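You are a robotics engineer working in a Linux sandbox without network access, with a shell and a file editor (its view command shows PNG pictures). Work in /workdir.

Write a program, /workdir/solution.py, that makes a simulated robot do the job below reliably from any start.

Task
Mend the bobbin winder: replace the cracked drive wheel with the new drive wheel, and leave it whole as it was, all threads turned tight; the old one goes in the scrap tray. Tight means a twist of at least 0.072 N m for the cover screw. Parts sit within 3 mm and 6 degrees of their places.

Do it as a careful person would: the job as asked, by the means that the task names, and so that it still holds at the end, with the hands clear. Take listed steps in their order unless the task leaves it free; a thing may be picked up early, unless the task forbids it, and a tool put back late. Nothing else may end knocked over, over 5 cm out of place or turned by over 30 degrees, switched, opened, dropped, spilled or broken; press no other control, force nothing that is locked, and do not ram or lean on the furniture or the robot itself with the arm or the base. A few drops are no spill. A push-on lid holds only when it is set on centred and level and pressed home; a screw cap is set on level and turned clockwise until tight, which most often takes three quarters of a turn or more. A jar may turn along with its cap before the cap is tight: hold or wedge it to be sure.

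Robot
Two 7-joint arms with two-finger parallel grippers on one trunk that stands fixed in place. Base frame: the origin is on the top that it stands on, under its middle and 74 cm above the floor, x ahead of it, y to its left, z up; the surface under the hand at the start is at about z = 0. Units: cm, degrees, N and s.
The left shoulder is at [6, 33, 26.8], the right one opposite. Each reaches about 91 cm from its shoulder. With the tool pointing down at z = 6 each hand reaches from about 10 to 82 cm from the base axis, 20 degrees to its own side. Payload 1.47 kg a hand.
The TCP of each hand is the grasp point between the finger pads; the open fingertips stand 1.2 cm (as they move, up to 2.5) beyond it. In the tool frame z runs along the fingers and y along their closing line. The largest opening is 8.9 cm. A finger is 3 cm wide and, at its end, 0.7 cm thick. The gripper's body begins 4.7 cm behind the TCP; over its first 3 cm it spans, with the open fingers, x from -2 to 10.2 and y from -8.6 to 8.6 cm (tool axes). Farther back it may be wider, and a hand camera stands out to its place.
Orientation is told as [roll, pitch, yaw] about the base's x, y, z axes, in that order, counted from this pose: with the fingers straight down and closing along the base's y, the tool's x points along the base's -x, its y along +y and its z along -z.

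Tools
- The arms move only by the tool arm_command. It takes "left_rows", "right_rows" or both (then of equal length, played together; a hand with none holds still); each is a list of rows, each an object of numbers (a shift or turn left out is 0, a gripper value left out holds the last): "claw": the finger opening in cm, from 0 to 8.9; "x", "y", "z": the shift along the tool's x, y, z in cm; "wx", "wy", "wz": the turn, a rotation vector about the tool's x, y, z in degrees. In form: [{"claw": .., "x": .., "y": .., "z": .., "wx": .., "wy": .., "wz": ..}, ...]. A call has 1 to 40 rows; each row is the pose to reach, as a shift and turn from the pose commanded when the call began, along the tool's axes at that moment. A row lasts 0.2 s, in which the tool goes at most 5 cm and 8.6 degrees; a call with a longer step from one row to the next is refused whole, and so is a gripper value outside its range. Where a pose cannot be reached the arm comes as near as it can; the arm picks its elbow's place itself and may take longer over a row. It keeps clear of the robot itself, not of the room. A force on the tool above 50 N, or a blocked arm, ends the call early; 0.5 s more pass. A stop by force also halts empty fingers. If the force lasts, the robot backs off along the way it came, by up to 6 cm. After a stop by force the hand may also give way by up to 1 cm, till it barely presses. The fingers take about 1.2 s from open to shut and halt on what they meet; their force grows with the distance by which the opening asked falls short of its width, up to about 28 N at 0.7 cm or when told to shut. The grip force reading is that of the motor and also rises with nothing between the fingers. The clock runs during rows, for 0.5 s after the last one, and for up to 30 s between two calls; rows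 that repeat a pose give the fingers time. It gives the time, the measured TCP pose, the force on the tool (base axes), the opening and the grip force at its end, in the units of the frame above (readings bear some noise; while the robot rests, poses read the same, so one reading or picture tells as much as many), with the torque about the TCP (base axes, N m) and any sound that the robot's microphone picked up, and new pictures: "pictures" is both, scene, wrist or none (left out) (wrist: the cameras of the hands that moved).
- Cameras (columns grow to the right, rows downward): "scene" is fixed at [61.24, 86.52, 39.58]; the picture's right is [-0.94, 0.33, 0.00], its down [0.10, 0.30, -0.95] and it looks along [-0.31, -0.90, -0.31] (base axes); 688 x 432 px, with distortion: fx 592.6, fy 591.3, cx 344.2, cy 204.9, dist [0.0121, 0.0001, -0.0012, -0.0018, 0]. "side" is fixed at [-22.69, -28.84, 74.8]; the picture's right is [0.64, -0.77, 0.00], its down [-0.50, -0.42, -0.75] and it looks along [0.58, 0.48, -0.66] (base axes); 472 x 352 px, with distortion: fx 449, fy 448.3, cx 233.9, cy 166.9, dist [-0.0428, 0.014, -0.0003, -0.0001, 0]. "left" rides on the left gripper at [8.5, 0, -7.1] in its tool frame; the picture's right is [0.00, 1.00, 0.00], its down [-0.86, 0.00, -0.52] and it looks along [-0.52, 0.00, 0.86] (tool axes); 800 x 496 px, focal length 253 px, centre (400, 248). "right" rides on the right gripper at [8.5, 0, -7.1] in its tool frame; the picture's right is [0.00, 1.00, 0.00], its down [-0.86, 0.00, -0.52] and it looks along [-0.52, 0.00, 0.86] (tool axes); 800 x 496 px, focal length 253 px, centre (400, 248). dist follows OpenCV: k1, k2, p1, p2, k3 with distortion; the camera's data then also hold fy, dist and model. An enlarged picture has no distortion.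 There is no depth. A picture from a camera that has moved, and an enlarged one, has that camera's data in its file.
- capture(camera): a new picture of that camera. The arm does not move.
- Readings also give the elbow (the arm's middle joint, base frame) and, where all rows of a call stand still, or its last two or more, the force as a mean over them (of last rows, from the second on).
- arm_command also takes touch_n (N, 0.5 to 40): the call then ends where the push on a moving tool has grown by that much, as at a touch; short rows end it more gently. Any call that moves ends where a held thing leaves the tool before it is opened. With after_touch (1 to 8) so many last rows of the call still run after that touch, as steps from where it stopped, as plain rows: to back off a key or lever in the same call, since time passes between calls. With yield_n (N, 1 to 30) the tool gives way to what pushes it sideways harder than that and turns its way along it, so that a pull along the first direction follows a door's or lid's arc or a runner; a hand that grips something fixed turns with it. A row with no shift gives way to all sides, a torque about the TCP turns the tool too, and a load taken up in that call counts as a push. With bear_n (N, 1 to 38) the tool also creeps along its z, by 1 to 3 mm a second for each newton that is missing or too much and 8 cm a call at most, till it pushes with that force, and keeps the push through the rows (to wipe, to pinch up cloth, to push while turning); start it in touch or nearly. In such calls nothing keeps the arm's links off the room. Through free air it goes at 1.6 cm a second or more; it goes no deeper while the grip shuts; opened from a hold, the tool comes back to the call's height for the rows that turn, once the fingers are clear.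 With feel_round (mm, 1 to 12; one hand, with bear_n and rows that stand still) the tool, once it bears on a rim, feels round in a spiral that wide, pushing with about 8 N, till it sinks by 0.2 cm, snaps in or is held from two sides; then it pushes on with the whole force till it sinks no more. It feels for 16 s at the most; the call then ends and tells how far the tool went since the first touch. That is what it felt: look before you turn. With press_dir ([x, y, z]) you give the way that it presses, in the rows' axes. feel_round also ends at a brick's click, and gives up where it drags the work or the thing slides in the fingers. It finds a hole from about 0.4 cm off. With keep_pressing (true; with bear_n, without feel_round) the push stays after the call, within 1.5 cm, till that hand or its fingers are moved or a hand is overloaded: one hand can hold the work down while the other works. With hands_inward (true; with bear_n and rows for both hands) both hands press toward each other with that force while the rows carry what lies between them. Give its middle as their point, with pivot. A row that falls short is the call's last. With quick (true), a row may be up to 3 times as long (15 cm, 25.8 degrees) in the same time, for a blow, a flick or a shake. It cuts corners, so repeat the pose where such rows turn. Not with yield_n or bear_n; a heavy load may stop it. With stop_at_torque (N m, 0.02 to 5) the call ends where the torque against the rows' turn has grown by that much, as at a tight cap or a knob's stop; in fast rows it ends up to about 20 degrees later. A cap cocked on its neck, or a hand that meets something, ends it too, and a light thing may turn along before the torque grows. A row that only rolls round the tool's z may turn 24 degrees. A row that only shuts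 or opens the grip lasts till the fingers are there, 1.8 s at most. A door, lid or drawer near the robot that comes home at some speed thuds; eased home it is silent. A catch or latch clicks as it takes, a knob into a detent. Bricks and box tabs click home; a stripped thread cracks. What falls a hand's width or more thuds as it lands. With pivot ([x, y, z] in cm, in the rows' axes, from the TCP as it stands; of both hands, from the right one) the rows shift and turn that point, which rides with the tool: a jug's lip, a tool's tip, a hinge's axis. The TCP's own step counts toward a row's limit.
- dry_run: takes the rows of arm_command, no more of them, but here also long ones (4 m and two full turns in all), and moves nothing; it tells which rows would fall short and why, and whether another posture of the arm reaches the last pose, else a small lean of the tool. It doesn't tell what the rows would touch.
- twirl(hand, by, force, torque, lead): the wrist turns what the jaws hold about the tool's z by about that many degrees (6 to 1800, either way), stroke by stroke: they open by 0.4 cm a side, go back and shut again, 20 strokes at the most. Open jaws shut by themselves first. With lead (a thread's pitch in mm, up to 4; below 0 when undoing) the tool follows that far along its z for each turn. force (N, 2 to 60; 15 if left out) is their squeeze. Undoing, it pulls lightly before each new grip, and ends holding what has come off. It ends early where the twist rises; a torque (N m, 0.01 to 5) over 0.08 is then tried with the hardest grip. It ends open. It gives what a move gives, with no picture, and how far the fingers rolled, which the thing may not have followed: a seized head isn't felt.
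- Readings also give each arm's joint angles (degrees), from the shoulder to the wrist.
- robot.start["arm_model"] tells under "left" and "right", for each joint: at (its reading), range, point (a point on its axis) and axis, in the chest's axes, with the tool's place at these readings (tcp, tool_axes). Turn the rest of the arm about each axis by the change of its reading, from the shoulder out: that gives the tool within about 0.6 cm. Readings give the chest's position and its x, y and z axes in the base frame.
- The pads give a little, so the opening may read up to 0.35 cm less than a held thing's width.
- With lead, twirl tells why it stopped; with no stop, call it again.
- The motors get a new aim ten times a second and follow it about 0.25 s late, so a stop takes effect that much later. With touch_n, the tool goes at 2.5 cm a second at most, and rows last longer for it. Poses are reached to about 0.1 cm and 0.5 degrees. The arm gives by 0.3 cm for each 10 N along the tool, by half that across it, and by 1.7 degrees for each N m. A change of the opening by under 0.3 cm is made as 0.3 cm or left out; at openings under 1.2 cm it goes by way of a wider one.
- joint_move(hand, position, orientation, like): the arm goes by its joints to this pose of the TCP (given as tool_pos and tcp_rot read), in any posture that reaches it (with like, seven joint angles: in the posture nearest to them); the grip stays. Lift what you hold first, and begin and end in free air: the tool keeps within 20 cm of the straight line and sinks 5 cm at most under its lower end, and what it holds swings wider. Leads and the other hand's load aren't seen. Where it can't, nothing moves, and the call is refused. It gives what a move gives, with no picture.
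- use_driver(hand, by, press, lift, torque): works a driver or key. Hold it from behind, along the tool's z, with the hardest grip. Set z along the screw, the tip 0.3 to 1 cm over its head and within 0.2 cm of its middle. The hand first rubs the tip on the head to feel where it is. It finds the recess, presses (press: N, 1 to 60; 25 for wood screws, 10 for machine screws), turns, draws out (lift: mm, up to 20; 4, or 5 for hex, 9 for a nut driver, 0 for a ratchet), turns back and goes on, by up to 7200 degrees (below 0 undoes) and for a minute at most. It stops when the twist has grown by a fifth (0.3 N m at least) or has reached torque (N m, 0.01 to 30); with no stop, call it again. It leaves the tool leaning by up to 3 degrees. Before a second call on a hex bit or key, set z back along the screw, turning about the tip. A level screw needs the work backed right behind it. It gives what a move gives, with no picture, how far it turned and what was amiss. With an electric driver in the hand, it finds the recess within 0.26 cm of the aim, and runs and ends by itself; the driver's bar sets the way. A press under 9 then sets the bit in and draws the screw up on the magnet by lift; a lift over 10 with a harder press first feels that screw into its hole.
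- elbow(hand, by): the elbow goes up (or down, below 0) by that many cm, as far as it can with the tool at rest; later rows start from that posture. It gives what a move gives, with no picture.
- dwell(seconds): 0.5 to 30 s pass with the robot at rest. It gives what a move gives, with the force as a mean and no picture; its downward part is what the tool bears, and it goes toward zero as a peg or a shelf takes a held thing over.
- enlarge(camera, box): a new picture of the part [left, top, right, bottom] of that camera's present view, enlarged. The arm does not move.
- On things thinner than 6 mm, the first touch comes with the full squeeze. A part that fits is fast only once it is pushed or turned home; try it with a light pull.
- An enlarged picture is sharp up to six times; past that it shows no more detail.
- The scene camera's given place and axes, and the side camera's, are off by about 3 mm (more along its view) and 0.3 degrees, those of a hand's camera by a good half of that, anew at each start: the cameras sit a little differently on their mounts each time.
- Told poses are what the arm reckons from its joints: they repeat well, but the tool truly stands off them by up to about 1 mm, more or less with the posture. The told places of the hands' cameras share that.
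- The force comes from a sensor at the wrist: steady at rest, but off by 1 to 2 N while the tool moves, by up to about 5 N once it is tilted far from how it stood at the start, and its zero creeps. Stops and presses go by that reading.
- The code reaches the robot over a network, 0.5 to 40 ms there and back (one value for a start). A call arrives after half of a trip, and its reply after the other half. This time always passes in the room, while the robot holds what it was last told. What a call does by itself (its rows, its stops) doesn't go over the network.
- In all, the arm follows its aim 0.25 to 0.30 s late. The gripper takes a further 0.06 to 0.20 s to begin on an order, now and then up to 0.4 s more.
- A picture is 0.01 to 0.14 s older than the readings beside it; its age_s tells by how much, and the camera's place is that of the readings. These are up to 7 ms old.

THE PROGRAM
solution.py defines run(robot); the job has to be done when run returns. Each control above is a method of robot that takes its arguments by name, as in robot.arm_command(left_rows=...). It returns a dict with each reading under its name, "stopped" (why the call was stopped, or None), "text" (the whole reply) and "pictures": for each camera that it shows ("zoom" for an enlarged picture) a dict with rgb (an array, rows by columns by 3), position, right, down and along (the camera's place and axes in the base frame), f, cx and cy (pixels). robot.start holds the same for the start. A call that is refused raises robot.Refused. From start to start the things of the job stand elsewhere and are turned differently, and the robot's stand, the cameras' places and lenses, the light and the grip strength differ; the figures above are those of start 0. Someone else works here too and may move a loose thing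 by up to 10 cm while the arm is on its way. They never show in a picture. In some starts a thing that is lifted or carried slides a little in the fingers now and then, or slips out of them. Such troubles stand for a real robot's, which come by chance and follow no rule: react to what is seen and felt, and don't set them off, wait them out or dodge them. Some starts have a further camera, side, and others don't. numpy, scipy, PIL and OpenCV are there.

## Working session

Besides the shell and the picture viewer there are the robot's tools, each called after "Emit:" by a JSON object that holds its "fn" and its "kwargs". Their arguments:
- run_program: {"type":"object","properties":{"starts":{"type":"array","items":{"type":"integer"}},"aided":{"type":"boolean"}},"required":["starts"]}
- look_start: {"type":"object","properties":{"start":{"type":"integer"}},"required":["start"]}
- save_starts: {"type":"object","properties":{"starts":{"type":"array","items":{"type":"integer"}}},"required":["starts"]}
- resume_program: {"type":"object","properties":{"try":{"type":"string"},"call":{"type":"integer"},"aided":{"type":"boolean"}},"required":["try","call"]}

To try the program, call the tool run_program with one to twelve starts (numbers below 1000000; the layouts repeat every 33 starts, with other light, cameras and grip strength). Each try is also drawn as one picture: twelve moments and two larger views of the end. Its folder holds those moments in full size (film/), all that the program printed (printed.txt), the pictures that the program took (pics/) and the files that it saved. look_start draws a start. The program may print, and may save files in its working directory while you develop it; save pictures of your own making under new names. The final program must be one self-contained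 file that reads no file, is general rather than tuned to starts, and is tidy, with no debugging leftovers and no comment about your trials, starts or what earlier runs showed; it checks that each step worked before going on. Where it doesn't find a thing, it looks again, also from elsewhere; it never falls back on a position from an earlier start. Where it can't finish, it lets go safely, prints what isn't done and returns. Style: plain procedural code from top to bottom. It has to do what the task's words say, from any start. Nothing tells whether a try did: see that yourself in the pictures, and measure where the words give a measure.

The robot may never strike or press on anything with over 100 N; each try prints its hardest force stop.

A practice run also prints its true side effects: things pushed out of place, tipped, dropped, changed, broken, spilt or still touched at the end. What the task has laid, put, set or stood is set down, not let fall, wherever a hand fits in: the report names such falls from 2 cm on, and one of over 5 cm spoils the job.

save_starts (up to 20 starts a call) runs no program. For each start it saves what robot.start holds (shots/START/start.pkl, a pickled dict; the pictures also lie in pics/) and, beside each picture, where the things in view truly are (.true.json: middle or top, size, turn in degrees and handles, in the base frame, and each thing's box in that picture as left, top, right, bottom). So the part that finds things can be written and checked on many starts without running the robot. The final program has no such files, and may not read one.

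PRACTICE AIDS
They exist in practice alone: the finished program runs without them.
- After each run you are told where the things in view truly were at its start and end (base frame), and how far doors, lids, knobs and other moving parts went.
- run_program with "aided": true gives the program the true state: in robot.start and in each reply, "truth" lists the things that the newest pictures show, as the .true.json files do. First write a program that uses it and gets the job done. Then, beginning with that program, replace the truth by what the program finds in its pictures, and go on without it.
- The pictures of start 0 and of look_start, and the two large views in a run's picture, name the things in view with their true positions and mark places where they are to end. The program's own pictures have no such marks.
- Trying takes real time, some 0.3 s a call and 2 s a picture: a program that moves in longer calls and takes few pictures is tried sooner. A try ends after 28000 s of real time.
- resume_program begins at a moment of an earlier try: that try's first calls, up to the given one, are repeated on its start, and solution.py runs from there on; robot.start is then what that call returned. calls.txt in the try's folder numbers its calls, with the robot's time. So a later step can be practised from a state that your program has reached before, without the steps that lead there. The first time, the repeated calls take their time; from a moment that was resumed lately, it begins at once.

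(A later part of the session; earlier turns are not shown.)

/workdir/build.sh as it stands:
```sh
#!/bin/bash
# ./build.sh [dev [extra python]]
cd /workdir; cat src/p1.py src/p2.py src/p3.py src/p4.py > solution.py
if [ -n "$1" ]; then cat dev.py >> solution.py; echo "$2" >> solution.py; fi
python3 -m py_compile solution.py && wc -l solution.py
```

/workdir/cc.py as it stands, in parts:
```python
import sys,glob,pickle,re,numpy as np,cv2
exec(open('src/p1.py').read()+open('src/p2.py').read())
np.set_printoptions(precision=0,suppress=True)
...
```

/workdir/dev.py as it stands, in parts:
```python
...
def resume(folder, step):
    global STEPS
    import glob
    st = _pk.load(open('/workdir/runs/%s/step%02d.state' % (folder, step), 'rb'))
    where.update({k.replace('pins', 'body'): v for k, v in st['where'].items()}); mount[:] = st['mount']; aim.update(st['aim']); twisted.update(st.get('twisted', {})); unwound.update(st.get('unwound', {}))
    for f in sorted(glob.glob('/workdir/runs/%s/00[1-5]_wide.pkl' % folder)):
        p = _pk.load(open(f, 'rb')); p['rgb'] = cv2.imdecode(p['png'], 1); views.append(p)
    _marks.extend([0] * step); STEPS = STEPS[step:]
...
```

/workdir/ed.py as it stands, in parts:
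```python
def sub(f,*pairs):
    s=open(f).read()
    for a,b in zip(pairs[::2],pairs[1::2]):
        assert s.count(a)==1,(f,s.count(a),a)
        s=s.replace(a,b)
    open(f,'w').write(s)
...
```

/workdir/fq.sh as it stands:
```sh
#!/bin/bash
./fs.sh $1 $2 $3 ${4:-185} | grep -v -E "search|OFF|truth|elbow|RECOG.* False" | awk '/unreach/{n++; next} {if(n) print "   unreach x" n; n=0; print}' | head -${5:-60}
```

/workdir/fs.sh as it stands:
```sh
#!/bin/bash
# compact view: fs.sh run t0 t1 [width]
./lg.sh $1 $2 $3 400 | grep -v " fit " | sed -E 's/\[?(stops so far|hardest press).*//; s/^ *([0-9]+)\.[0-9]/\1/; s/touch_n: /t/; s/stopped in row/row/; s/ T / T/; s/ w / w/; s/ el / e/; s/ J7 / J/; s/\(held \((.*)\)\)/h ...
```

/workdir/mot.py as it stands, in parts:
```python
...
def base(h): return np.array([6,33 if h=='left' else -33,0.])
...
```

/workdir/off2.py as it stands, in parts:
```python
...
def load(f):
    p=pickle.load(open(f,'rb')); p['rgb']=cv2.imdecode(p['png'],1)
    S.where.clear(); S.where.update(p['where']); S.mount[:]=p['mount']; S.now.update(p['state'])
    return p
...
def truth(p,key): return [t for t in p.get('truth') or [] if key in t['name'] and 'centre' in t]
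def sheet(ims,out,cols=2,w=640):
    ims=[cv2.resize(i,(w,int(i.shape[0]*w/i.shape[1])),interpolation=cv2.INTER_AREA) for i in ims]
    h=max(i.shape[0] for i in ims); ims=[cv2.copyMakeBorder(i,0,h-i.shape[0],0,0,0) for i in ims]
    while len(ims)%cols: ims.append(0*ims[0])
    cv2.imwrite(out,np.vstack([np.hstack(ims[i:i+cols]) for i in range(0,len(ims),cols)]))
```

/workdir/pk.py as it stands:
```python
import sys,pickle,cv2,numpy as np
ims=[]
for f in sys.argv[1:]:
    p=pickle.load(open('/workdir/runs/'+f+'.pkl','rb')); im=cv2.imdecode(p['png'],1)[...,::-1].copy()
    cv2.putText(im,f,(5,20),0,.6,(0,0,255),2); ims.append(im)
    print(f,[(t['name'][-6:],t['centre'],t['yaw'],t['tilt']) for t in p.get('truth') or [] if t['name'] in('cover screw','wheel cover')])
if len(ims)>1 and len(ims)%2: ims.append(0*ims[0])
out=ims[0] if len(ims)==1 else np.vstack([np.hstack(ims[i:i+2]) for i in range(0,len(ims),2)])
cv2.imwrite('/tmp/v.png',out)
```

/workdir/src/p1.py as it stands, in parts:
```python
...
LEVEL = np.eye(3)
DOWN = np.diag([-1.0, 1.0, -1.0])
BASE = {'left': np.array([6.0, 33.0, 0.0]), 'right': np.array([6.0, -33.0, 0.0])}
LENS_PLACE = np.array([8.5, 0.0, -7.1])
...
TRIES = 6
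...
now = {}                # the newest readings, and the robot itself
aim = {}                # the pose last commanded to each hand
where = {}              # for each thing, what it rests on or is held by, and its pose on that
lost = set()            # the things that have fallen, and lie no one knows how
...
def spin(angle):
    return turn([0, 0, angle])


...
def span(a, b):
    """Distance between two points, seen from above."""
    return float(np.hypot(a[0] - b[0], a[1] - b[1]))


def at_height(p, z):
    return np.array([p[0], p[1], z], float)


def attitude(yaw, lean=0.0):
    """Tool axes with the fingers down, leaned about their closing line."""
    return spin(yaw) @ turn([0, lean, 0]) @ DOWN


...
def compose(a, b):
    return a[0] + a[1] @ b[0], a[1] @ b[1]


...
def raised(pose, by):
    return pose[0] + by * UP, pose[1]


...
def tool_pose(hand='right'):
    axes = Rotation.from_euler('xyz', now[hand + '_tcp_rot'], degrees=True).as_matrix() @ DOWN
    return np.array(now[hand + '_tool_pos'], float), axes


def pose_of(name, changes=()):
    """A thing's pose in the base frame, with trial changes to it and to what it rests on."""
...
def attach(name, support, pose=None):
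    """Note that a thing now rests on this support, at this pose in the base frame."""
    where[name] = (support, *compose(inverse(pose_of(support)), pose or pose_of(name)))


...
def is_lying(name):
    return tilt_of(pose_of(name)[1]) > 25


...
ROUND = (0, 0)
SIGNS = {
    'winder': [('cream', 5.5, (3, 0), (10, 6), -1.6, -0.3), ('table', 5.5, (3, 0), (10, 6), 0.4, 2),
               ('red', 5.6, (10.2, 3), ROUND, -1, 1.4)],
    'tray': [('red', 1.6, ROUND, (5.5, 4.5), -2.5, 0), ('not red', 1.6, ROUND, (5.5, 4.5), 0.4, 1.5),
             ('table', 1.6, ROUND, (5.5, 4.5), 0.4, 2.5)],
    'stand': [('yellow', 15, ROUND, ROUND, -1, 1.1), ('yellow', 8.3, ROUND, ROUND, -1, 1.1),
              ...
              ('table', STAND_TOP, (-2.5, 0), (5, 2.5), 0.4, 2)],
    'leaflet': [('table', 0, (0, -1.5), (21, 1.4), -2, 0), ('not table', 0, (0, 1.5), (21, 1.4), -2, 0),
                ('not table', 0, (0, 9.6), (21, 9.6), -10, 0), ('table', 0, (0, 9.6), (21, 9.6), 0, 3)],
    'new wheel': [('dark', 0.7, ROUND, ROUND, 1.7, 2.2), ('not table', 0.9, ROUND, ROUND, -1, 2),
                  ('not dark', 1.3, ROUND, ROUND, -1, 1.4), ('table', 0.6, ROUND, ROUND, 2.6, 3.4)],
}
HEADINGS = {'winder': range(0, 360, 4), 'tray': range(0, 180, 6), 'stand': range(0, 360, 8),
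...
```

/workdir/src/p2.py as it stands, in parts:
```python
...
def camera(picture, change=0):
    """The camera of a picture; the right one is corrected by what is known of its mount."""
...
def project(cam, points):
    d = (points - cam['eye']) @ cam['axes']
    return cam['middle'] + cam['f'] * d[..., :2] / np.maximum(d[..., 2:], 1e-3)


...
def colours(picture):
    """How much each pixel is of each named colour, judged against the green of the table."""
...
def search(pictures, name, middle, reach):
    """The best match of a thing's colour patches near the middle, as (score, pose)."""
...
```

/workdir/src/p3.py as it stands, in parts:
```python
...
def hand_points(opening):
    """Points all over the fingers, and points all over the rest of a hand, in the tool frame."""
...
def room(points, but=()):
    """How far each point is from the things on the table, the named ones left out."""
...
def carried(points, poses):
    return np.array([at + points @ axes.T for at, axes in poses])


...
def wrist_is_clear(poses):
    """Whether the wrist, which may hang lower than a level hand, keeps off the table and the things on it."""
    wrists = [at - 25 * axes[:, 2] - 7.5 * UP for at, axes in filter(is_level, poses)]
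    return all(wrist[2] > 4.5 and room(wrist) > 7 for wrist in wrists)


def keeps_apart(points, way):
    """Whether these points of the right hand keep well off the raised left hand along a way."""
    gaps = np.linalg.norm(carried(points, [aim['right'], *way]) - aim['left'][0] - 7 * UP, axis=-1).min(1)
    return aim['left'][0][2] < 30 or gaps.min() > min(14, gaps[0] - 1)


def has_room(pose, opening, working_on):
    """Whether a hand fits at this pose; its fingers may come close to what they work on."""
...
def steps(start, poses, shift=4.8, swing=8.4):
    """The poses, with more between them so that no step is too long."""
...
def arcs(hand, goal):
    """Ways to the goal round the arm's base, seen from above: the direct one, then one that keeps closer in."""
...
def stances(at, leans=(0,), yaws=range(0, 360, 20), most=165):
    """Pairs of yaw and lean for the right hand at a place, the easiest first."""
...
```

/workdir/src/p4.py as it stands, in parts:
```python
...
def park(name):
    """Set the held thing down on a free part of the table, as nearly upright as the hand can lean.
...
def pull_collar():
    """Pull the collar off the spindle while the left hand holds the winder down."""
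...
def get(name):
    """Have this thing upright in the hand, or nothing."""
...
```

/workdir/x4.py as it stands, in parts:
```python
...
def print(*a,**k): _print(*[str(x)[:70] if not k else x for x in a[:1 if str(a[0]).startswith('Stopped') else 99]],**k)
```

```bash
cd /workdir && ./fq.sh 080_start152 122 160 130 60 | grep -E " Q |unreach|>"; grep unreach runs/080_start152/log.txt | awk '$1>125' | cut -c1-200 | head -3; python3 pk.py 080_start142/001_wide 080_start142/002_wide 080_start147/001_wide 080_start147/002_wide >/dev/null
cat > t7.py <<'EOF'
from off2 import *
st=pickle.load(open('runs/080_start147/step05.state','rb'))
p=load(sorted(glob.glob('runs/080_start147/01[0-8]*.pkl'))[-1])
S.where.update(st['where']); S.aim.update(st['aim'])
print(S.aim['left'][0], S.aim['right'][0], S.pose_of('wall'), S.pose_of('leaflet')[0])
goal=(S.at_height(S.pose_of('second screw')[0],14.4),S.attitude(-140))
pts=np.vstack(S.hand_points(2.0))
for arc in S.arcs('right',goal):
    way=[S.raised(a,44) for a in arc]
    sw=S.carried(pts,S.steps(way[0],way,2.5,20)); print(S.room(sw).min(), S.room(S.carried(pts,[S.raised(S.aim['right'],60)])).min())
    for z in (14,18,22,30):
        way=[S.raised(a,z) for a in arc]
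        print(z,S.keeps_apart(pts,way), np.linalg.norm(S.carried(pts, [S.aim['right'], *way]) - S.aim['left'][0] - 7 * S.UP, axis=-1).min(1))
EOF
python3 t7.py
```

```text
122 #119 > park collar 90
124 #122 r 5 Q [30.44 -1.15 4.69] [0.1 0.0 140.0] F [-0.2 0.3 0.3] T0.0 w2.95 e55 J93 h[30.83 -1.42 3.69] 
128 #126 > take collar 
133 #131 r 9 Q [30.52 -1.21 9.07] [0.1 0.1 -40.0] F [-0.2 0.2 0.4] T0.0 w4.75 e56 J-88 
134 #134 r 1 Q [30.49 -1.13 8.48] [0.0 0.1 -40.2] F [-0.4 0.3 0.5] T0.0 w4.75 e56 J-87 
140 #139 > park collar 90
141 #142 r 1 Q [30.62 -1.2 4.83] [0.0 0.1 -40.3] F [-0.4 -0.1 0.3] T0.0 w2.95 e55 J-86 h[30.28 -0.87 3.77] 
146 #146 > take collar 
150 #151 r 10 Q [30.45 -1.23 9.13] [0.0 0.1 139.9] F [-0.2 0.0 0.1] T-0.01 w4.75 e56 J93 
152 #154 r 1 Q [30.44 -1.23 8.56] [0.0 0.1 140.1] F [-0.4 0.1 0.3] T0.01 w4.75 e56 J93 
158 #159 > park collar 90
159 #162 r 1 Q [30.52 -1.09 4.76] [0.0 0.1 140.2] F [-0.4 -0.1 0.1] T-0.01 w2.95 e55 J94 h[30.88 -1.38 3.74] 
[39.73  4.69 41.96] [ 48.16 -24.81  11.99] (array([38.78, 30.47,  0.  ]), array([[ 0.77,  0.64,  0.  ],
       [-0.64,  0.77,  0.  ],
       [ 0.  ,  0.  ,  1.  ]])) [37.  2.  0.]
23.008631826354335 24.51301427925722
14 True [24.22 23.14 20.74 19.49 19.62 21.2  24.03 28.61 33.38]
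18 True [24.22 21.39 18.86 17.57 17.79 19.58 22.67 27.47 32.41]
22 True [24.22 20.28 17.7  16.42 16.74 18.7  21.96 26.69 30.72]
30 True [24.22 20.38 17.84 16.02 15.42 16.16 18.19 22.54 27.2 ]
23.008631826354335 24.51301427925722
14 True [24.22 23.14 23.04 23.61 25.03 23.53 23.29 24.03 28.61 33.38]
18 True [24.22 21.39 21.27 21.88 23.42 21.93 21.8  22.67 27.47 32.41]
22 True [24.22 20.28 20.14 20.79 22.41 20.99 20.97 21.96 26.69 30.72]
30 True [24.22 20.38 20.21 20.86 22.5  20.21 18.5  18.19 22.54 27.2 ]
```

View /tmp/v.png

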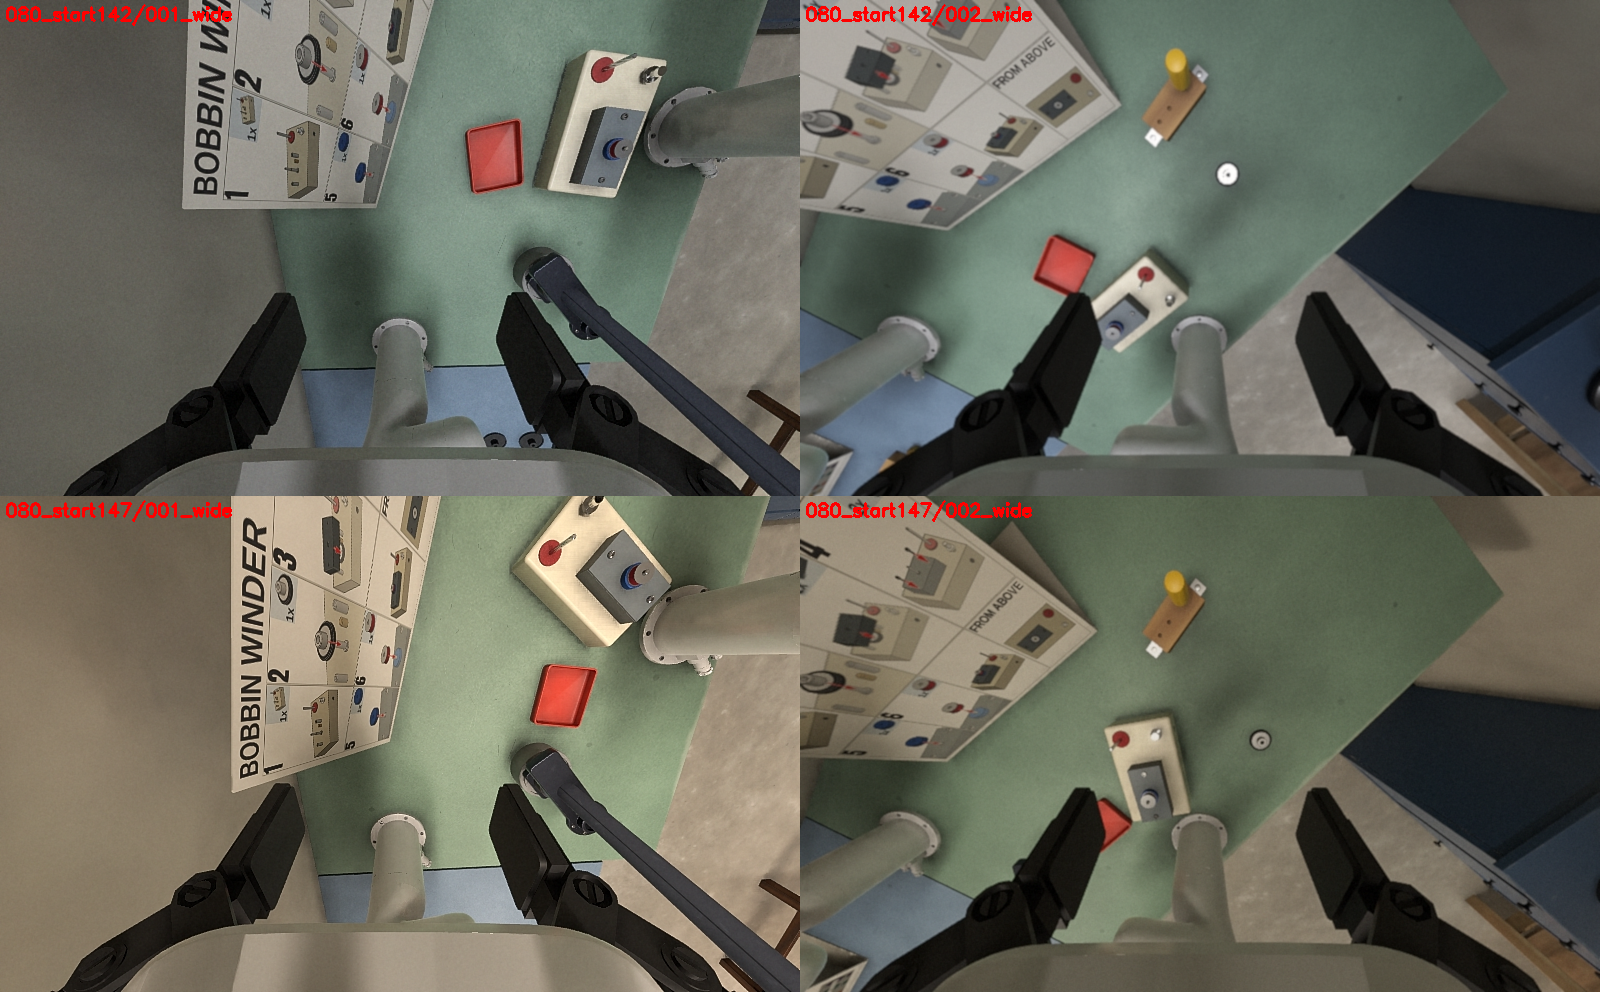

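```bash
cd /workdir && ls shots | tr '\n' ' '; ls shots/10 shots/10/pics; ls runs/*/002_wide.pkl | wc -l; ls runs/080_start142 | grep -v -E "pkl|fit|state|rec" ; python3 - <<'EOF'
import json,glob
for f in glob.glob('/workdir/shots/10/**/*.true.json',recursive=True)[:1]: print(open(f).read()[:500])
EOF
nproc
```

```text
0 1 10 11 12 13 14 15 16 18 2 20 21 22 23 24 25 26 27 28 29 3 30 31 32 4 5 50 6 7 8 9 shots/10:
pics
start.pkl

shots/10/pics:
000_left.json
000_left.png
000_left.true.json
000_right.json
000_right.png
000_right.true.json
000_scene.json
000_scene.png
000_scene.true.json
000_side.json
000_side.png
000_side.true.json
167
calls.txt
film
film.png
log.txt
pics
printed.txt
solution.py
{"time_s": 0.0, "things": [{"name": "bobbin winder", "centre": [17.1, -19.7, 5.5], "size": [20.0, 12.0, 11.0], "yaw": -49.0, "tilt": 0, "foot_top_z": [0.0, 11.0], "box": [185, 159, 281, 244]}, {"name": "new drive wheel", "centre": [42.1, -38.2, 1.1], "size": [4.4, 4.4, 2.1], "yaw": -156.0, "tilt": 0, "foot_top_z": [0.0, 2.1], "box": [339, 280, 365, 302]}, {"name": "wheel cover", "centre": [15.1, -17.5, 6.9], "size": [10.8, 5.8, 2.9], "yaw": -49.0, "tilt": 0, "foot_top_z": [5.5, 8.4], "box": [199
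2
```

```bash
cd /workdir && cat > t7.py <<'EOF'
from off2 import *
st=pickle.load(open('runs/080_start147/step05.state','rb'))
p=load(sorted(glob.glob('runs/080_start147/01[0-8]*.pkl'))[-1])
S.where.update(st['where']); S.aim.update(st['aim'])
at=S.pose_of('second screw')[0]
for yaw,_ in S.stances(at)[:4]:
    pose=(S.at_height(at,10.9),S.attitude(yaw)); print(yaw,S.has_room(pose,2,'winder'),S.span(pose[0] - 31 * pose[1][:, 2], S.BASE['right']))
EOF
python3 t7.py; grep -n "31 \*" src_077/p3.py src/p3.py; diff <(sed -n '/^def has_room/,/^def free/p' src_077/p3.py) <(sed -n '/^def has_room/,/^def free/p' src/p3.py)
```

```text
220 False 13.546152356263416
240 False 13.546152356263416
260 False 13.546152356263416
280 False 13.546152356263416
src_077/p3.py:37:    if span(pose[0] - 31 * pose[1][:, 2], BASE['right']) < 16:     # the wrist
src/p3.py:54:    if span(pose[0] - 31 * pose[1][:, 2], BASE['right']) < 16 or not wrist_is_clear([pose]):
3c3
<     if span(pose[0] - 31 * pose[1][:, 2], BASE['right']) < 16:     # the wrist
---
>     if span(pose[0] - 31 * pose[1][:, 2], BASE['right']) < 16 or not wrist_is_clear([pose]):
```

```bash
cd /workdir && cat > lays.py <<'EOF'
import json,glob,numpy as np
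LAY={}
for d in glob.glob('/workdir/shots/*'):
    n=int(d.split('/')[-1]); th={}
    for f in glob.glob(d+'/pics/*.true.json'):
        for t in json.load(open(f))['things']: th[t['name']]=t
    LAY[n%33]=th
if __name__=='__main__':
    for n in sorted(LAY):
        t=LAY[n]; w=t.get('bobbin winder')
        if not w: print(n,'?'); continue
        a=np.radians(w['yaw']); u=np.array([np.cos(a),np.sin(a)]); s=np.array(w['centre'][:2])-3*u
        r=lambda p:(round(float(np.hypot(*(p-(6,-33))))),round(float(np.hypot(*p))))
        print(n,r(s+4.4*u),r(s),r(s-4.4*u),'wheel',r(np.array(t['new drive wheel']['centre'][:2])) if 'new drive wheel' in t else '?',end=' | ' if n%2==0 else '\n')
EOF
python3 lays.py; grep -n "31 \*" src_0*/p3.py | cut -c1-120
```

```text
0 (35, 19) (39, 19) (43, 20) wheel (55, 42) | 1 (28, 39) (28, 35) (28, 31) wheel (32, 55)
2 (17, 24) (19, 20) (21, 15) wheel (34, 25) | 3 (33, 34) (33, 31) (34, 27) wheel (22, 43)
4 (23, 37) (19, 35) (15, 32) wheel (39, 63) | 5 (31, 34) (29, 30) (27, 26) wheel (10, 43)
6 (29, 39) (26, 35) (22, 31) wheel (31, 54) | 7 (35, 39) (33, 34) (31, 30) wheel (21, 46)
8 (34, 40) (30, 36) (27, 32) wheel (35, 60) | 9 (18, 30) (20, 27) (23, 23) wheel (34, 35)
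10 (17, 27) (18, 23) (20, 19) wheel (36, 57) | 11 (34, 43) (32, 39) (31, 35) wheel (41, 61)
12 (34, 37) (31, 33) (28, 29) wheel (35, 56) | 13 (23, 28) (26, 25) (29, 23) wheel (16, 18)
14 (31, 26) (28, 22) (27, 18) wheel (21, 39) | 15 (22, 34) (18, 32) (14, 30) wheel (26, 54)
16 (19, 28) (22, 26) (26, 23) wheel (29, 48) | 17 (17, 26) (17, 22) (17, 18) wheel (35, 38)
18 (22, 37) (25, 35) (28, 34) wheel (17, 19) | 20 (39, 15) (44, 17) (48, 19) wheel (21, 25) | 21 (21, 34) (25, 34) (29, 34) wheel (10, 42)
22 (21, 28) (22, 24) (25, 20) wheel ? | 23 (30, 40) (27, 36) (24, 31) wheel (25, 50)
24 (27, 15) (31, 13) (35, 13) wheel (23, 50) | 25 (22, 36) (24, 33) (27, 30) wheel (36, 57)
26 (31, 36) (32, 32) (33, 29) wheel (22, 19) | 27 (39, 35) (39, 32) (40, 28) wheel (19, 21)
28 (24, 30) (25, 27) (27, 23) wheel (26, 47) | 29 (25, 29) (24, 24) (23, 20) wheel (11, 35)
30 (34, 20) (37, 17) (39, 15) wheel (19, 15) | 31 (21, 31) (24, 29) (28, 28) wheel (23, 48)
32 (21, 32) (24, 29) (27, 28) wheel (42, 48) | src_057/p3.py:36:    if span(pose[0] - 31 * pose[1][:, 2], BASE['right']) < 16:     # the wrist
src_068/p3.py:36:    if span(pose[0] - 31 * pose[1][:, 2], BASE['right']) < 16:     # the wrist
src_075/p3.py:37:    if span(pose[0] - 31 * pose[1][:, 2], BASE['right']) < 16:     # the wrist
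src_077/p3.py:37:    if span(pose[0] - 31 * pose[1][:, 2], BASE['right']) < 16:     # the wrist
```

```bash
cd /workdir && cat > t8.py <<'EOF'
import re,glob,numpy as np
from lays import LAY
for f in sorted(glob.glob('runs/0[4-9]*/log.txt')):
    n=int(f.split('start')[1].split('/')[0]); t=LAY.get(n%33,{})
    out={}
    for l in open(f):
        m=re.match(r' *([\d.]+) #\d+ +search (\D+) (\d+)_wide ([\d.]+) \[ *(\S+) +(\S+)',l)
        if 'STEP' in l and 'calibrate' in l: break
        if m: out.setdefault(m[2],[]).append((float(m[4]),float(m[5]),float(m[6])))
    if 'leaflet' not in out: continue
    print(f[5:-8].replace('_start',':'),*['%d'%(100*max(v)[0]) for v in out.values()],end=' | ')
EOF
python3 t8.py
```

```text
043:15 64 75 56 46 48 | 043:16 59 88 61 30 56 | 043:18 65 88 55 54 55 | 043:4 72 83 59 53 41 | 044:16 59 88 61 30 56 | 044:18 65 88 56 54 55 | 044:20 28 72 65 25 76 | 044:21 64 88 54 65 56 | 044:22 55 86 55 52 79 | 044:23 69 83 56 27 49 | 044:27 64 83 56 41 47 | 044:30 28 81 66 39 80 | 045:20 28 72 65 27 76 | 045:21 64 88 54 65 56 | 045:30 27 81 65 39 81 | 046:20 30 72 64 26 77 | 046:21 65 86 56 64 56 | 046:24 37 78 56 68 51 | 046:25 64 83 42 28 42 | 046:26 65 83 55 48 57 | 046:28 70 83 56 21 52 | 046:29 53 76 53 61 41 | 046:30 28 81 65 38 81 | 047:20 28 72 65 27 77 | 047:29 52 76 53 57 42 | 047:30 27 81 65 39 81 | 047:31 62 89 61 32 50 | 048:65 56 85 60 25 52 | 048:66 38 91 61 50 56 | 048:67 73 83 59 56 45 | 048:68 41 82 59 37 49 | 048:69 72 77 60 53 48 | 048:71 56 88 59 54 50 | 048:72 66 85 56 50 41 | 048:73 62 79 60 42 45 | 048:75 50 87 57 51 44 | 048:76 46 85 56 51 48 | 048:77 66 91 51 49 49 | 049:78 56 79 56 49 40 | 049:79 66 83 55 56 60 | 049:80 68 83 56 64 47 | 049:83 38 88 60 54 45 | 050:78 59 79 56 49 41 | 050:79 66 83 55 56 60 | 050:80 67 83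 56 65 47 | 050:83 38 88 60 54 45 | 055:78 57 79 56 49 40 | 055:79 67 83 55 57 60 | 055:80 67 83 56 65 47 | 055:81 52 71 57 46 49 | 055:82 65 86 62 44 53 | 055:84 63 88 55 59 56 | 055:86 28 83 51 42 71 | 055:87 56 87 56 62 60 | 056:29 53 76 53 57 41 | 056:5 63 82 57 52 49 | 056:87 59 88 56 63 59 | 057:38 56 80 62 60 54 | 057:54 61 89 55 56 52 | 057:62 52 82 47 52 41 | 057:87 62 87 55 59 60 | 058:88 55 84 53 43 77 | 058:89 72 87 59 31 48 | 058:90 57 92 55 68 53 | 058:91 56 86 43 36 40 | 058:92 64 86 55 48 55 | 058:93 62 75 55 47 50 | 058:94 59 85 54 61 54 | 058:95 51 79 50 63 43 | 058:96 37 86 63 36 67 | 058:97 64 80 56 26 53 | 058:98 60 87 56 24 45 | 058:99 33 91 54 57 57 | 073:100 66 82 57 45 49 | 073:105 73 86 56 51 47 | 073:112 71 85 55 59 62 | 073:120 52 89 56 59 60 | 075:101 40 84 56 34 43 | 075:102 56 80 61 47 47 | 075:104 55 88 57 65 43 | 075:106 66 86 59 38 48 | 075:107 57 85 52 66 48 | 075:110 61 86 51 51 64 | 075:111 57 83 55 52 42 | 075:113 56 78 56 56 45 | 075:117 59 84 56 64 54 | 075:121 59 82 55 51 75 | 076:103 66 80 56 21 42 | 076:108 56 90 55 39 47 | 076:109 46 85 56 52 48 | 076:114 63 83 55 50 48 | 076:115 55 92 61 52 49 | 076:119 27 81 45 34 77 | 076:122 69 85 60 46 47 | 076:123 51 93 56 70 48 | 076:124 65 83 44 55 39 | 076:125 65 83 56 45 54 | 078:103 68 81 56 22 42 | 078:108 56 90 56 40 47 | 078:114 64 84 56 49 49 | 078:115 53 92 60 50 49 | 078:122 74 86 60 47 48 | 078:123 51 93 56 72 47 | 078:125 64 82 56 46 55 | 078:136 64 83 56 35 43 | 078:137 65 83 60 56 51 | 079:105 73 86 57 52 46 | 079:108 56 89 57 40 47 | 079:112 70 85 55 59 62 | 079:114 63 84 56 49 49 | 079:115 53 92 60 50 49 | 079:120 53 89 56 60 60 | 079:122 70 86 60 47 48 | 079:125 67 83 56 45 55 | 079:136 65 83 56 35 43 | 079:137 63 83 59 59 51 | 080:138 75 85 59 63 42 | 080:141 53 88 56 56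 46 | 080:142 45 86 55 21 47 | 080:145 67 80 55 44 56 | 080:147 53 74 55 27 49 | 080:148 59 87 56 39 50 | 080:152 28 62 68 35 79 | 080:153 56 90 56 54 56 | 080:155 68 80 57 59 49 | 080:156 50 86 55 68 49 | 080:157 63 84 44 37 40 | 080:158 63 82 56 55 56 | 
```

```bash
cd /workdir && cat > t9.py <<'EOF'
from off2 import *
from lays import LAY
R=(0,0)
V={'A':S.SIGNS['new wheel'],
'B':[('dim', 0.7, R, R, 1.75, 2.2), ('not table', 0.9, R, R, -1, 1.7), ('not dark', 1.3, R, R, -1, 1.4), ('table', 0.6, R, R, 2.6, 3.4)],
'C':[('not table', 0.9, R, R, -1, 1.8), ('not dark', 1.3, R, R, -1, 1.4), ('table', 0.6, R, R, 2.6, 3.2), ('table', 0.6, R, R, 3.2, 3.8)],
'D':[('dim', 0.7, R, R, 1.75, 2.2), ('not table', 0.9, R, R, -1, 1.7), ('not dim', 1.3, R, R, -1, 1.4), ('table', 0.6, R, R, 2.6, 3.2), ('table', 0.6, R, R, 3.2, 3.8)],
'E':[('dim', 0.7, R, R, 1.75, 2.2), ('not table', 0.9, R, R, -1, 1.7), ('not dark', 1.3, R, R, -1, 1.4), ('not dim', 0.6, R, R, 2.6, 3.2), ('table', 0.6, R, R, 2.6, 3.8)],
}
seen={}
for f in sorted(glob.glob('runs/0[4-9]*/002_wide.pkl')):
    if os.path.exists(f.replace('002_wide.pkl','step00.state')) and int(f[5:8])>=43: seen[int(f.split('start')[1].split('/')[0])]=os.path.dirname(f)
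res={k:[] for k in V}
for n,d in seen.items():
    if 'new drive wheel' not in LAY[n%33]: continue
    true=np.array(LAY[n%33]['new drive wheel']['centre'])
    ps=[load(d+'/00%d_wide.pkl'%i) for i in (1,2)]
    for p in ps:
        c=S.colours(p)
        g=np.log(cv2.GaussianBlur(p['rgb'].astype(np.float32), (0, 0), 0.8) + 3)[...,1]
        gleam = g - cv2.medianBlur(np.uint8(45 * g + 0.5), int(p['f'] / 7) | 1) / np.float32(45)
        c['dim']=np.clip((-gleam-0.15)/0.2+.5,0,1)
    for k,v in V.items():
        S.SIGNS['new wheel']=v
        t=max(S.search([p],'new wheel',true,1.2)[0] for p in ps)
        fs=[]
        for p in ps:
            q=dict(p); q['colours']=dict(p['colours']); tb=q['colours']['table']=p['colours']['table'].copy()
            x,y=S.project(S.camera(p),true); 
            if abs(x)<2000 and abs(y)<2000: cv2.circle(tb,(int(x),int(y)),22,1.0,-1)
            fs.append(S.search([q],'new wheel',(28,-10),50))
        s,pose=max(fs,key=lambda h:h[0]); res[k].append((n,t,s,*pose[0][:2]))
pickle.dump(res,open('/tmp/res.pkl','wb'))
for k,r in res.items():
    r=np.array(r); print(k,len(r),'true low',np.sort(r[:,1])[:10],'med %.2f'%np.median(r[:,1]),'false high',np.sort(r[:,2])[::-1][:6], 'bad',r[r[:,1]<r[:,2]*1.5,0])
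EOF
time python3 t9.py
```

```text
A 87 true low [0.02 0.11 0.12 0.17 0.17 0.18 0.21 0.22 0.22 0.27] med 0.49 false high [0.27 0.26 0.26 0.25 0.24 0.24] bad [ 28.  65.  76.  77.  94.  96.  97.  98. 110. 103. 109. 142. 147.]
B 87 true low [0.24 0.51 0.52 0.52 0.53 0.55 0.55 0.56 0.56 0.59] med 0.80 false high [0.42 0.41 0.4  0.39 0.39 0.38] bad [142.]
C 87 true low [0.73 0.83 0.84 0.85 0.85 0.86 0.87 0.88 0.88 0.89] med 0.97 false high [0.63 0.63 0.63 0.62 0.62 0.62] bad [ 21.  26.  79.  92. 112. 125. 145. 158.]
D 87 true low [0.15 0.23 0.27 0.32 0.5  0.51 0.51 0.52 0.53 0.54] med 0.70 false high [0.27 0.26 0.25 0.25 0.24 0.24] bad [30. 96.]
E 87 true low [0.24 0.39 0.4  0.41 0.42 0.42 0.42 0.43 0.44 0.46] med 0.67 false high [0.32 0.3  0.29 0.28 0.28 0.28] bad [142.]
real	1m22.779s
user	1m22.553s
sys	0m3.521s
```

```bash
cd /workdir && python3 - <<'EOF'
import re
s=open('t9.py').read()
i=s.index("V={"); j=s.index("seen={}")
s=s[:i]+"""base=[('not table', 0.9, R, R, -1, 1.3),('not table', 0.9, R, R, 1.3, 1.9), ('not dark', 1.3, R, R, -1, 1.3)]
V={'F':base+[('table', 0.6, R, R, r, r+.4) for r in (2.7,3.1,3.5,3.9)],
'G':base+[('table', 0.6, R, R, r, r+.4) for r in (2.7,3.1,3.5)]+[('not wood',.6,R,R,-1,4)],
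'H':base+[('table', 0.6, 3.4*S.spin(a)[:2,0], R, -1,.7) for a in range(0,360,45)],
'I':base[1:]+[('table', 0.6, (x,y), R, -1,.7) for x in (-2.4,2.4) for y in (-2.4,2.4)]+[('table', 0.6, R, R, 2.6, 3.4)],
}
"""+s[j:]
s+="    print([r[k] for k in np.argsort(-r[:,2])[:3]], r[np.argsort(r[:,1])[:4],0])\n"
open('t9.py','w').write(s)
EOF
time python3 t9.py
```

```text
F 87 true low [0.61 0.72 0.78 0.78 0.79 0.8  0.82 0.83 0.83 0.83] med 0.96 false high [0.44 0.44 0.43 0.42 0.42 0.41] bad []
[array([ 94.  ,   1.  ,   0.44,  18.4 , -49.8 ]), array([ 28.  ,   0.99,   0.44,  18.4 , -50.  ]), array([145.  ,   0.8 ,   0.43,  17.6 , -43.6 ])] [ 38.  71.  96. 137.]
G 87 true low [0.66 0.78 0.79 0.79 0.81 0.82 0.84 0.84 0.85 0.86] med 0.96 false high [0.51 0.5  0.49 0.49 0.49 0.49] bad []
[array([ 28.  ,   0.99,   0.51,  18.4 , -50.  ]), array([ 94. ,   1. ,   0.5,  18.4, -49.8]), array([145.  ,   0.79,   0.49,  17.6 , -43.6 ])] [ 38.  96.  71. 145.]
H 87 true low [0.6  0.71 0.73 0.77 0.78 0.8  0.8  0.81 0.81 0.82] med 0.95 false high [0.03 0.02 0.02 0.02 0.02 0.02] bad []
[array([102.  ,   0.96,   0.03,  17.8 , -35.6 ]), array([79.  ,  0.85,  0.02, 21.  , 28.4 ]), array([ 99.  ,   0.96,   0.02,  39.6 , -50.6 ])] [ 38.  71. 104. 137.]
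I 87 true low [0.6  0.71 0.72 0.77 0.77 0.79 0.81 0.82 0.82 0.83] med 0.95 false high [0.57 0.52 0.48 0.44 0.36 0.36] bad []
[array([119.  ,   0.95,   0.57,  37.8 , -36.8 ]), array([ 86.  ,   0.9 ,   0.52,  37.6 , -37.  ]), array([ 20.  ,   0.98,   0.48,  37.8 , -37.6 ])] [ 38.  71. 104. 137.]
real	1m56.175s
user	1m56.020s
sys	0m5.220s
```

```bash
cd /workdir && cat > t7.py <<'EOF'
from off2 import *
ims=[]
for n in ('015','018','021','024'):
    p=load(f'runs/080_start152/{n}_collar.pkl'); ims.append(p['rgb'][...,::-1])
sheet(ims,'/tmp/v.png',2,600)
EOF
python3 t7.py
```

```text
(no output)
```

View /tmp/v.png

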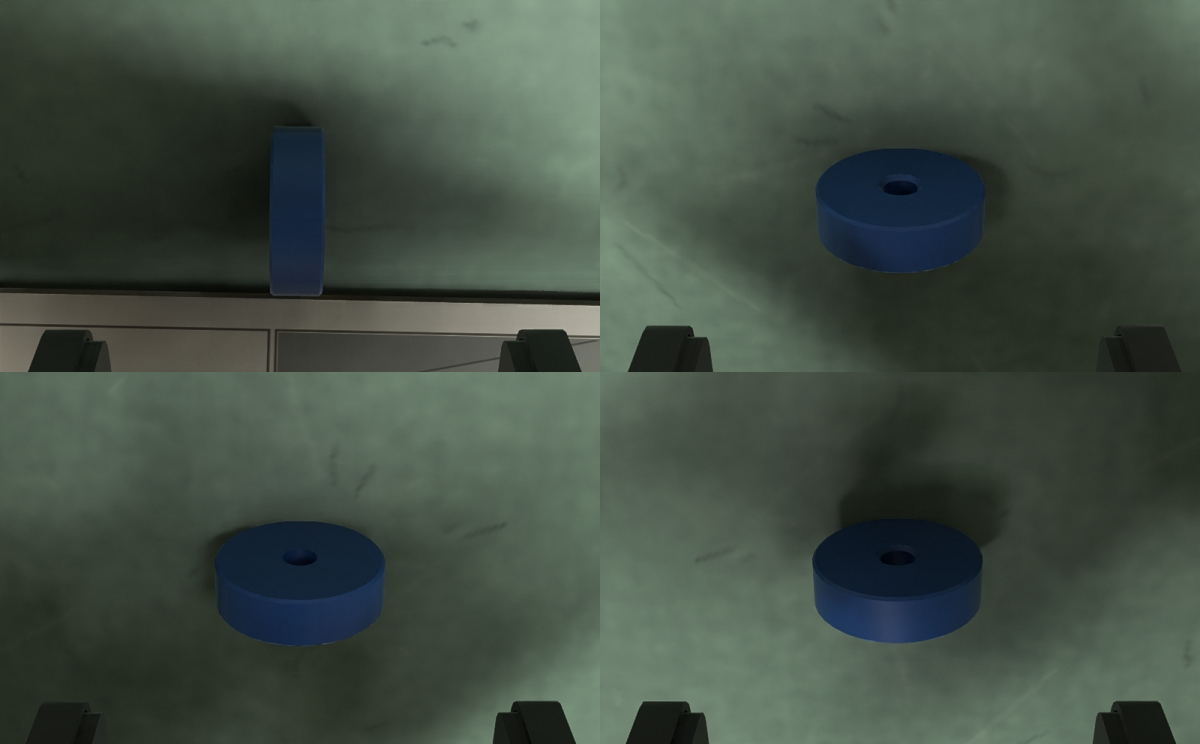

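```bash
cd /workdir && cat > e1.py <<'EOF'
from ed import *
sub('src/p1.py',"""    'new wheel': [('dark', 0.7, ROUND, ROUND, 1.7, 2.2), ('not table', 0.9, ROUND, ROUND, -1, 2),
                  ('not dark', 1.3, ROUND, ROUND, -1, 1.4), ('table', 0.6, ROUND, ROUND, 2.6, 3.4)],
""","""    'new wheel': [('not table', 0.9, ROUND, ROUND, -1, 1.3), ('not table', 0.9, ROUND, ROUND, 1.3, 1.9),
                  ('not dark', 1.3, ROUND, ROUND, -1, 1.3),
                  *[('table', 0.6, 3.4 * spin(angle)[:2, 0], ROUND, -1, 0.7) for angle in range(0, 360, 45)]],
""")
sub('src/p3.py',"""    if span(pose[0] - 31 * pose[1][:, 2], BASE['right']) < 16 or not wrist_is_clear([pose]):
""","""    wrist = pose[0] - 31 * pose[1][:, 2]
    if (wrist[2] < 38 and span(wrist, BASE['right']) < 16) or not wrist_is_clear([pose]):
""")
EOF
python3 e1.py
grep -E "RECOG.*(collar|bobbin).*True" runs/*/log.txt | sed -E 's/log.txt.*RECOG//; s/\[[^]]*\] True//; s/ cpu.*//; s/runs.//; s/  +/ /g' | cut -c1-110 | head -60
```

```text
050_start78/ 11 bobbin [ 32.39 -22. 0.58] 0 []
050_start78/ 19 bobbin [ 32.37 -22.09 0.58] 0 []
050_start78/ 26 collar [ 38.17 -30.4 0.43] 0 []
050_start79/ 13 bobbin [27.96 4.04 0.58] 0 [([27.9, 4.0, 0.6], 0)]
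050_start80/ 13 bobbin [26.78 16.23 1.28] 90 [([22.5, -3.5, 6.1], 0)]
050_start80/ 18 collar [ 26.9 -19.08 1.51] 90 [([27.0, -19.1, 1.4], 90)]
050_start80/ 21 collar [ 25.63 -19.61 0.43] 0 []
050_start83/ 13 bobbin [24.26 -8.01 0.58] 0 [([24.3, -8.0, 0.6], 180)]
050_start83/ 19 collar [ 26.94 -14.28 0.43] 0 [([26.9, -14.3, 0.5], 0)]
058_start91/ 67 collar [31.27 -9.06 0.43] 0 [([31.2, -9.0, 0.5], 0)]
058_start95/ 13 collar [ 35.46 -46.56 1.51] 90 [([35.4, -46.6, 1.4], 90)]
058_start95/ 14 collar [ 35.33 -46.55 1.34] 90 [([35.4, -46.6, 1.4], 90)]
058_start95/ 16 collar [ 33.15 -32.99 1.34] 90 [([33.2, -33.1, 1.4], 90)]
058_start95/ 17 collar [ 33.2 -33.07 1.33] 90 [([33.2, -33.1, 1.4], 90)]
058_start95/ 19 collar [ 33.18 -33.3 0.42] 0 [([33.2, -33.3, 0.5], 0)]
079_start122/ 13 collar [ 39.87 -45.93 0.43] 0 [([39.9, -45.8, 0.5], 0)]
080_start152/ 14 collar [43.38 -4.7 1.51] 90 []
080_start152/ 15 collar [43.45 -4.77 1.51] 90 []
080_start152/ 17 collar [30.51 -1.14 1.51] 90 []
080_start152/ 18 collar [30.5 -1.14 1.51] 90 []
080_start152/ 20 collar [30.5 -1.15 1.5 ] 90 []
080_start152/ 21 collar [30.5 -1.16 1.5 ] 90 []
080_start152/ 23 collar [30.5 -1.24 1.5 ] 90 []
080_start152/ 24 collar [30.51 -1.22 1.5 ] 90 []
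080_start152/ 26 collar [30.5 -1.16 1.5 ] 90 []
080_start152/ 27 collar [30.5 -1.18 1.5 ] 90 []
080_start152/ 29 collar [30.46 -1.23 1.5 ] 90 []
080_start152/ 30 collar [30.53 -1.26 1.5 ] 90 []
080_start152/ 32 collar [30.61 -1.13 1.51] 90 []
080_start152/ 33 collar [30.57 -1.12 1.5 ] 90 []
080_start152/ 35 collar [30.48 -1.12 1.5 ] 90 []
080_start152/ 36 collar [30.51 -1.14 1.5 ] 90 []
080_start152/ 38 collar [30.54 -1.22 1.5 ] 90 []
080_start152/ 39 collar [30.55 -1.25 1.49] 90 []
080_start152/ 41 collar [30.54 -1.16 1.5 ] 90 []
080_start152/ 42 collar [30.53 -1.11 1.5 ] 90 []
080_start152/ 44 collar [30.46 -1.14 1.42] 90 []
080_start152/ 45 collar [30.57 -1.22 1.42] 90 []
080_start152/ 47 collar [30.55 -1.15 1.43] 90 []
080_start152/ 48 collar [30.47 -1.04 1.43] 90 []
080_start152/ 50 collar [30.56 -1.09 1.5 ] 90 []
080_start152/ 51 collar [30.55 -1.12 1.5 ] 90 []
080_start152/ 53 collar [30.51 -1.15 1.51] 90 []
080_start152/ 54 collar [30.5 -1.14 1.5 ] 90 []
080_start152/ 56 collar [30.52 -1.11 1.51] 90 []
080_start152/ 57 collar [30.54 -1.16 1.5 ] 90 []
080_start152/ 59 collar [30.53 -1.14 1.51] 90 []
080_start152/ 60 collar [30.51 -1.12 1.5 ] 90 []
080_start152/ 62 collar [30.52 -1.17 1.5 ] 90 []
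080_start152/ 63 collar [30.54 -1.19 1.5 ] 90 []
080_start152/ 65 collar [30.58 -1.14 1.5 ] 90 []
080_start152/ 66 collar [30.59 -1.14 1.5 ] 90 []
080_start152/ 68 collar [30.48 -1.14 1.51] 90 []
080_start152/ 69 collar [30.48 -1.17 1.5 ] 90 []
080_start152/ 71 collar [30.46 -1.22 1.5 ] 90 []
080_start152/ 72 collar [30.49 -1.25 1.49] 90 []
080_start152/ 74 collar [30.6 -1.21 1.5 ] 90 []
080_start152/ 75 collar [30.61 -1.24 1.49] 90 []
080_start152/ 77 collar [30.51 -1.2 1.5 ] 90 []
080_start152/ 78 collar [30.54 -1.21 1.5 ] 90 []
```

```bash
cd /workdir && ls runs/050_start83 | grep -E "^01[0-9].*pkl" | tr '\n' ' '; cat > t7.py <<'EOF'
from off2 import *
ims=[]
for n in ('050_start83/013_bobbin','050_start83/014_bobbin','050_start79/013_bobbin','050_start79/014_bobbin','058_start95/019_collar','058_start95/020_collar'):
    if not os.path.exists(f'runs/{n}.pkl'): print('no',n); continue
    p=load(f'runs/{n}.pkl'); im=p['rgb'][...,::-1]; print(im.shape,p['f'],[(t['centre'],t['tilt']) for t in truth(p,'bobbin') if t['name']=='bobbin']); ims.append(im)
sheet(ims,'/tmp/v.png',2,600)
EOF
python3 t7.py
```

```text
010_winder.pkl 011_winder.pkl 012_wide.pkl 013_bobbin.pkl 014_bobbin.pkl 015_bobbin.pkl 016_winder.pkl 017_wide.pkl 018_collar.pkl 019_collar.pkl (496, 800, 3) 1265.8 [([24.3, -8.0, 0.6], 180)]
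(496, 800, 3) 1265.8 [([24.3, -8.0, 0.6], 180)]
(496, 800, 3) 1265.8 [([27.9, 4.0, 0.6], 0)]
(496, 800, 3) 1265.8 [([27.9, 4.0, 0.6], 0)]
(496, 800, 3) 1265.8 [([26.0, 0.1, 0.6], 0)]
(496, 800, 3) 1265.8 [([26.0, 0.1, 0.6], 0)]
```

View /tmp/v.png

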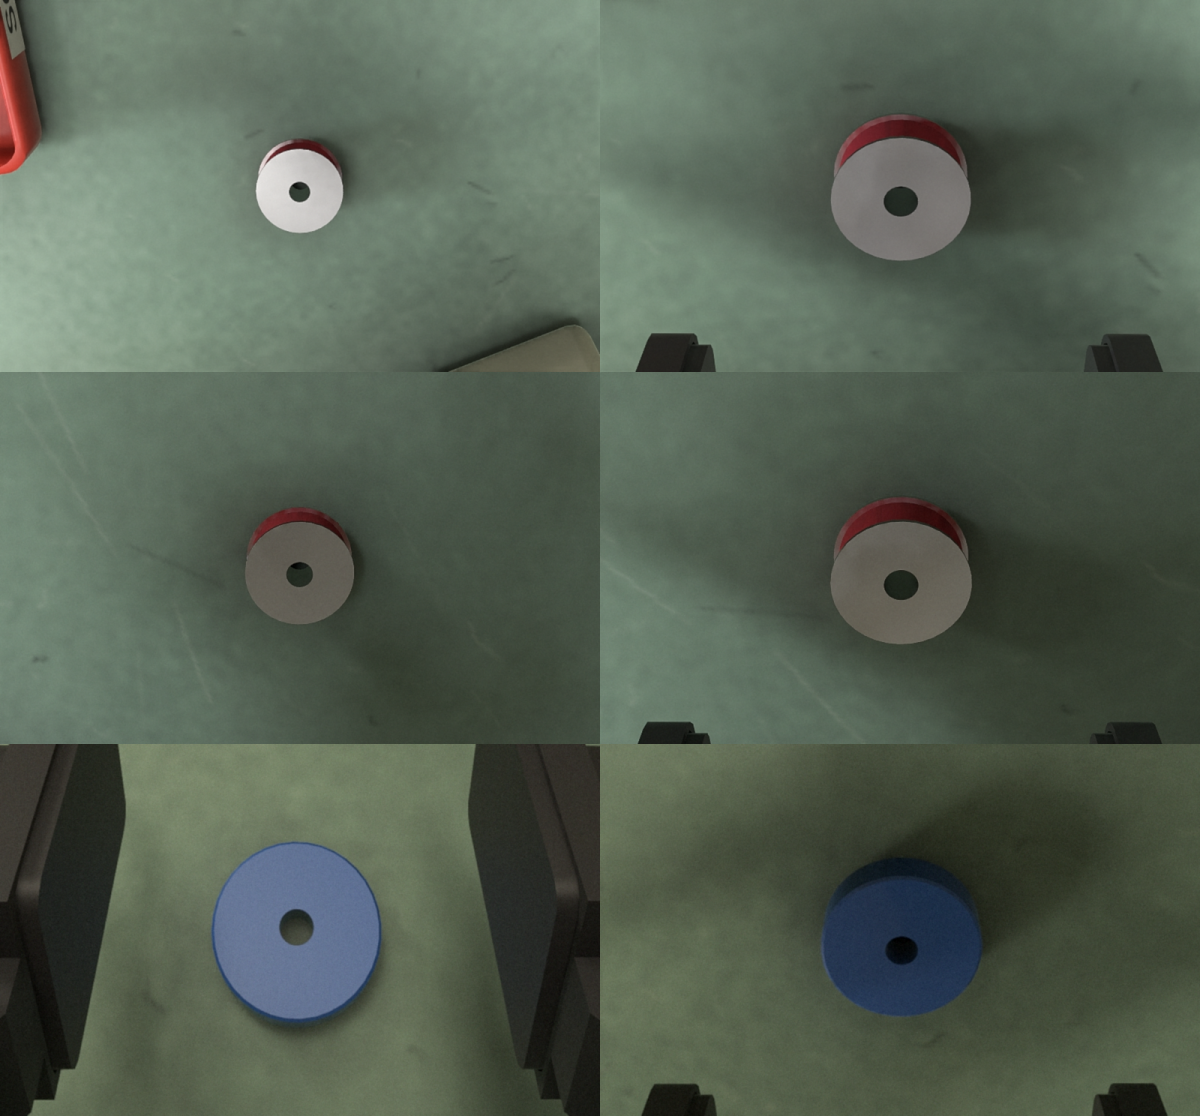

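```bash
cd /workdir && sed -n 104,108p runs/080_start152/calls.txt | cut -c1-120; cat > x10.py <<'EOF'
resume('080_start152',3)
_r5=run
def run(robot):
    now.update(robot.start)
    for h in BASE: aim[h]=tool_pose(h)
    attach('collar','table',(np.array([30.5,-1.1,0]),LEVEL)); lost.add('collar')
    _r5(robot)
_rec5=recognise
def recognise(name,at):
    ok=_rec5(name,at)
    if ok and name=='collar' and is_lying(name):
        p,ax=pose_of(name); eye=compose(tool_pose(),(LENS_PLACE,LEVEL))[0]
        if ax[:,2]@(eye-p)<0: attach(name,'table',(p+.89*ax[:,2],ax@DOWN))
    return ok
def pull():
    pull_collar(); print('pulled'); park('collar')
STEPS=[STEPS[0],STEPS[-3],STEPS[-2],('x',None,pull)]; TRIES=2
EOF
./build.sh dev "$(cat x10.py)"
```

```text
104 109.2 s arm_command
105 110.5 s arm_command
106 111.5 s arm_command
107 111.5 s capture
108 112.4 s enlarge
2045 solution.py
```

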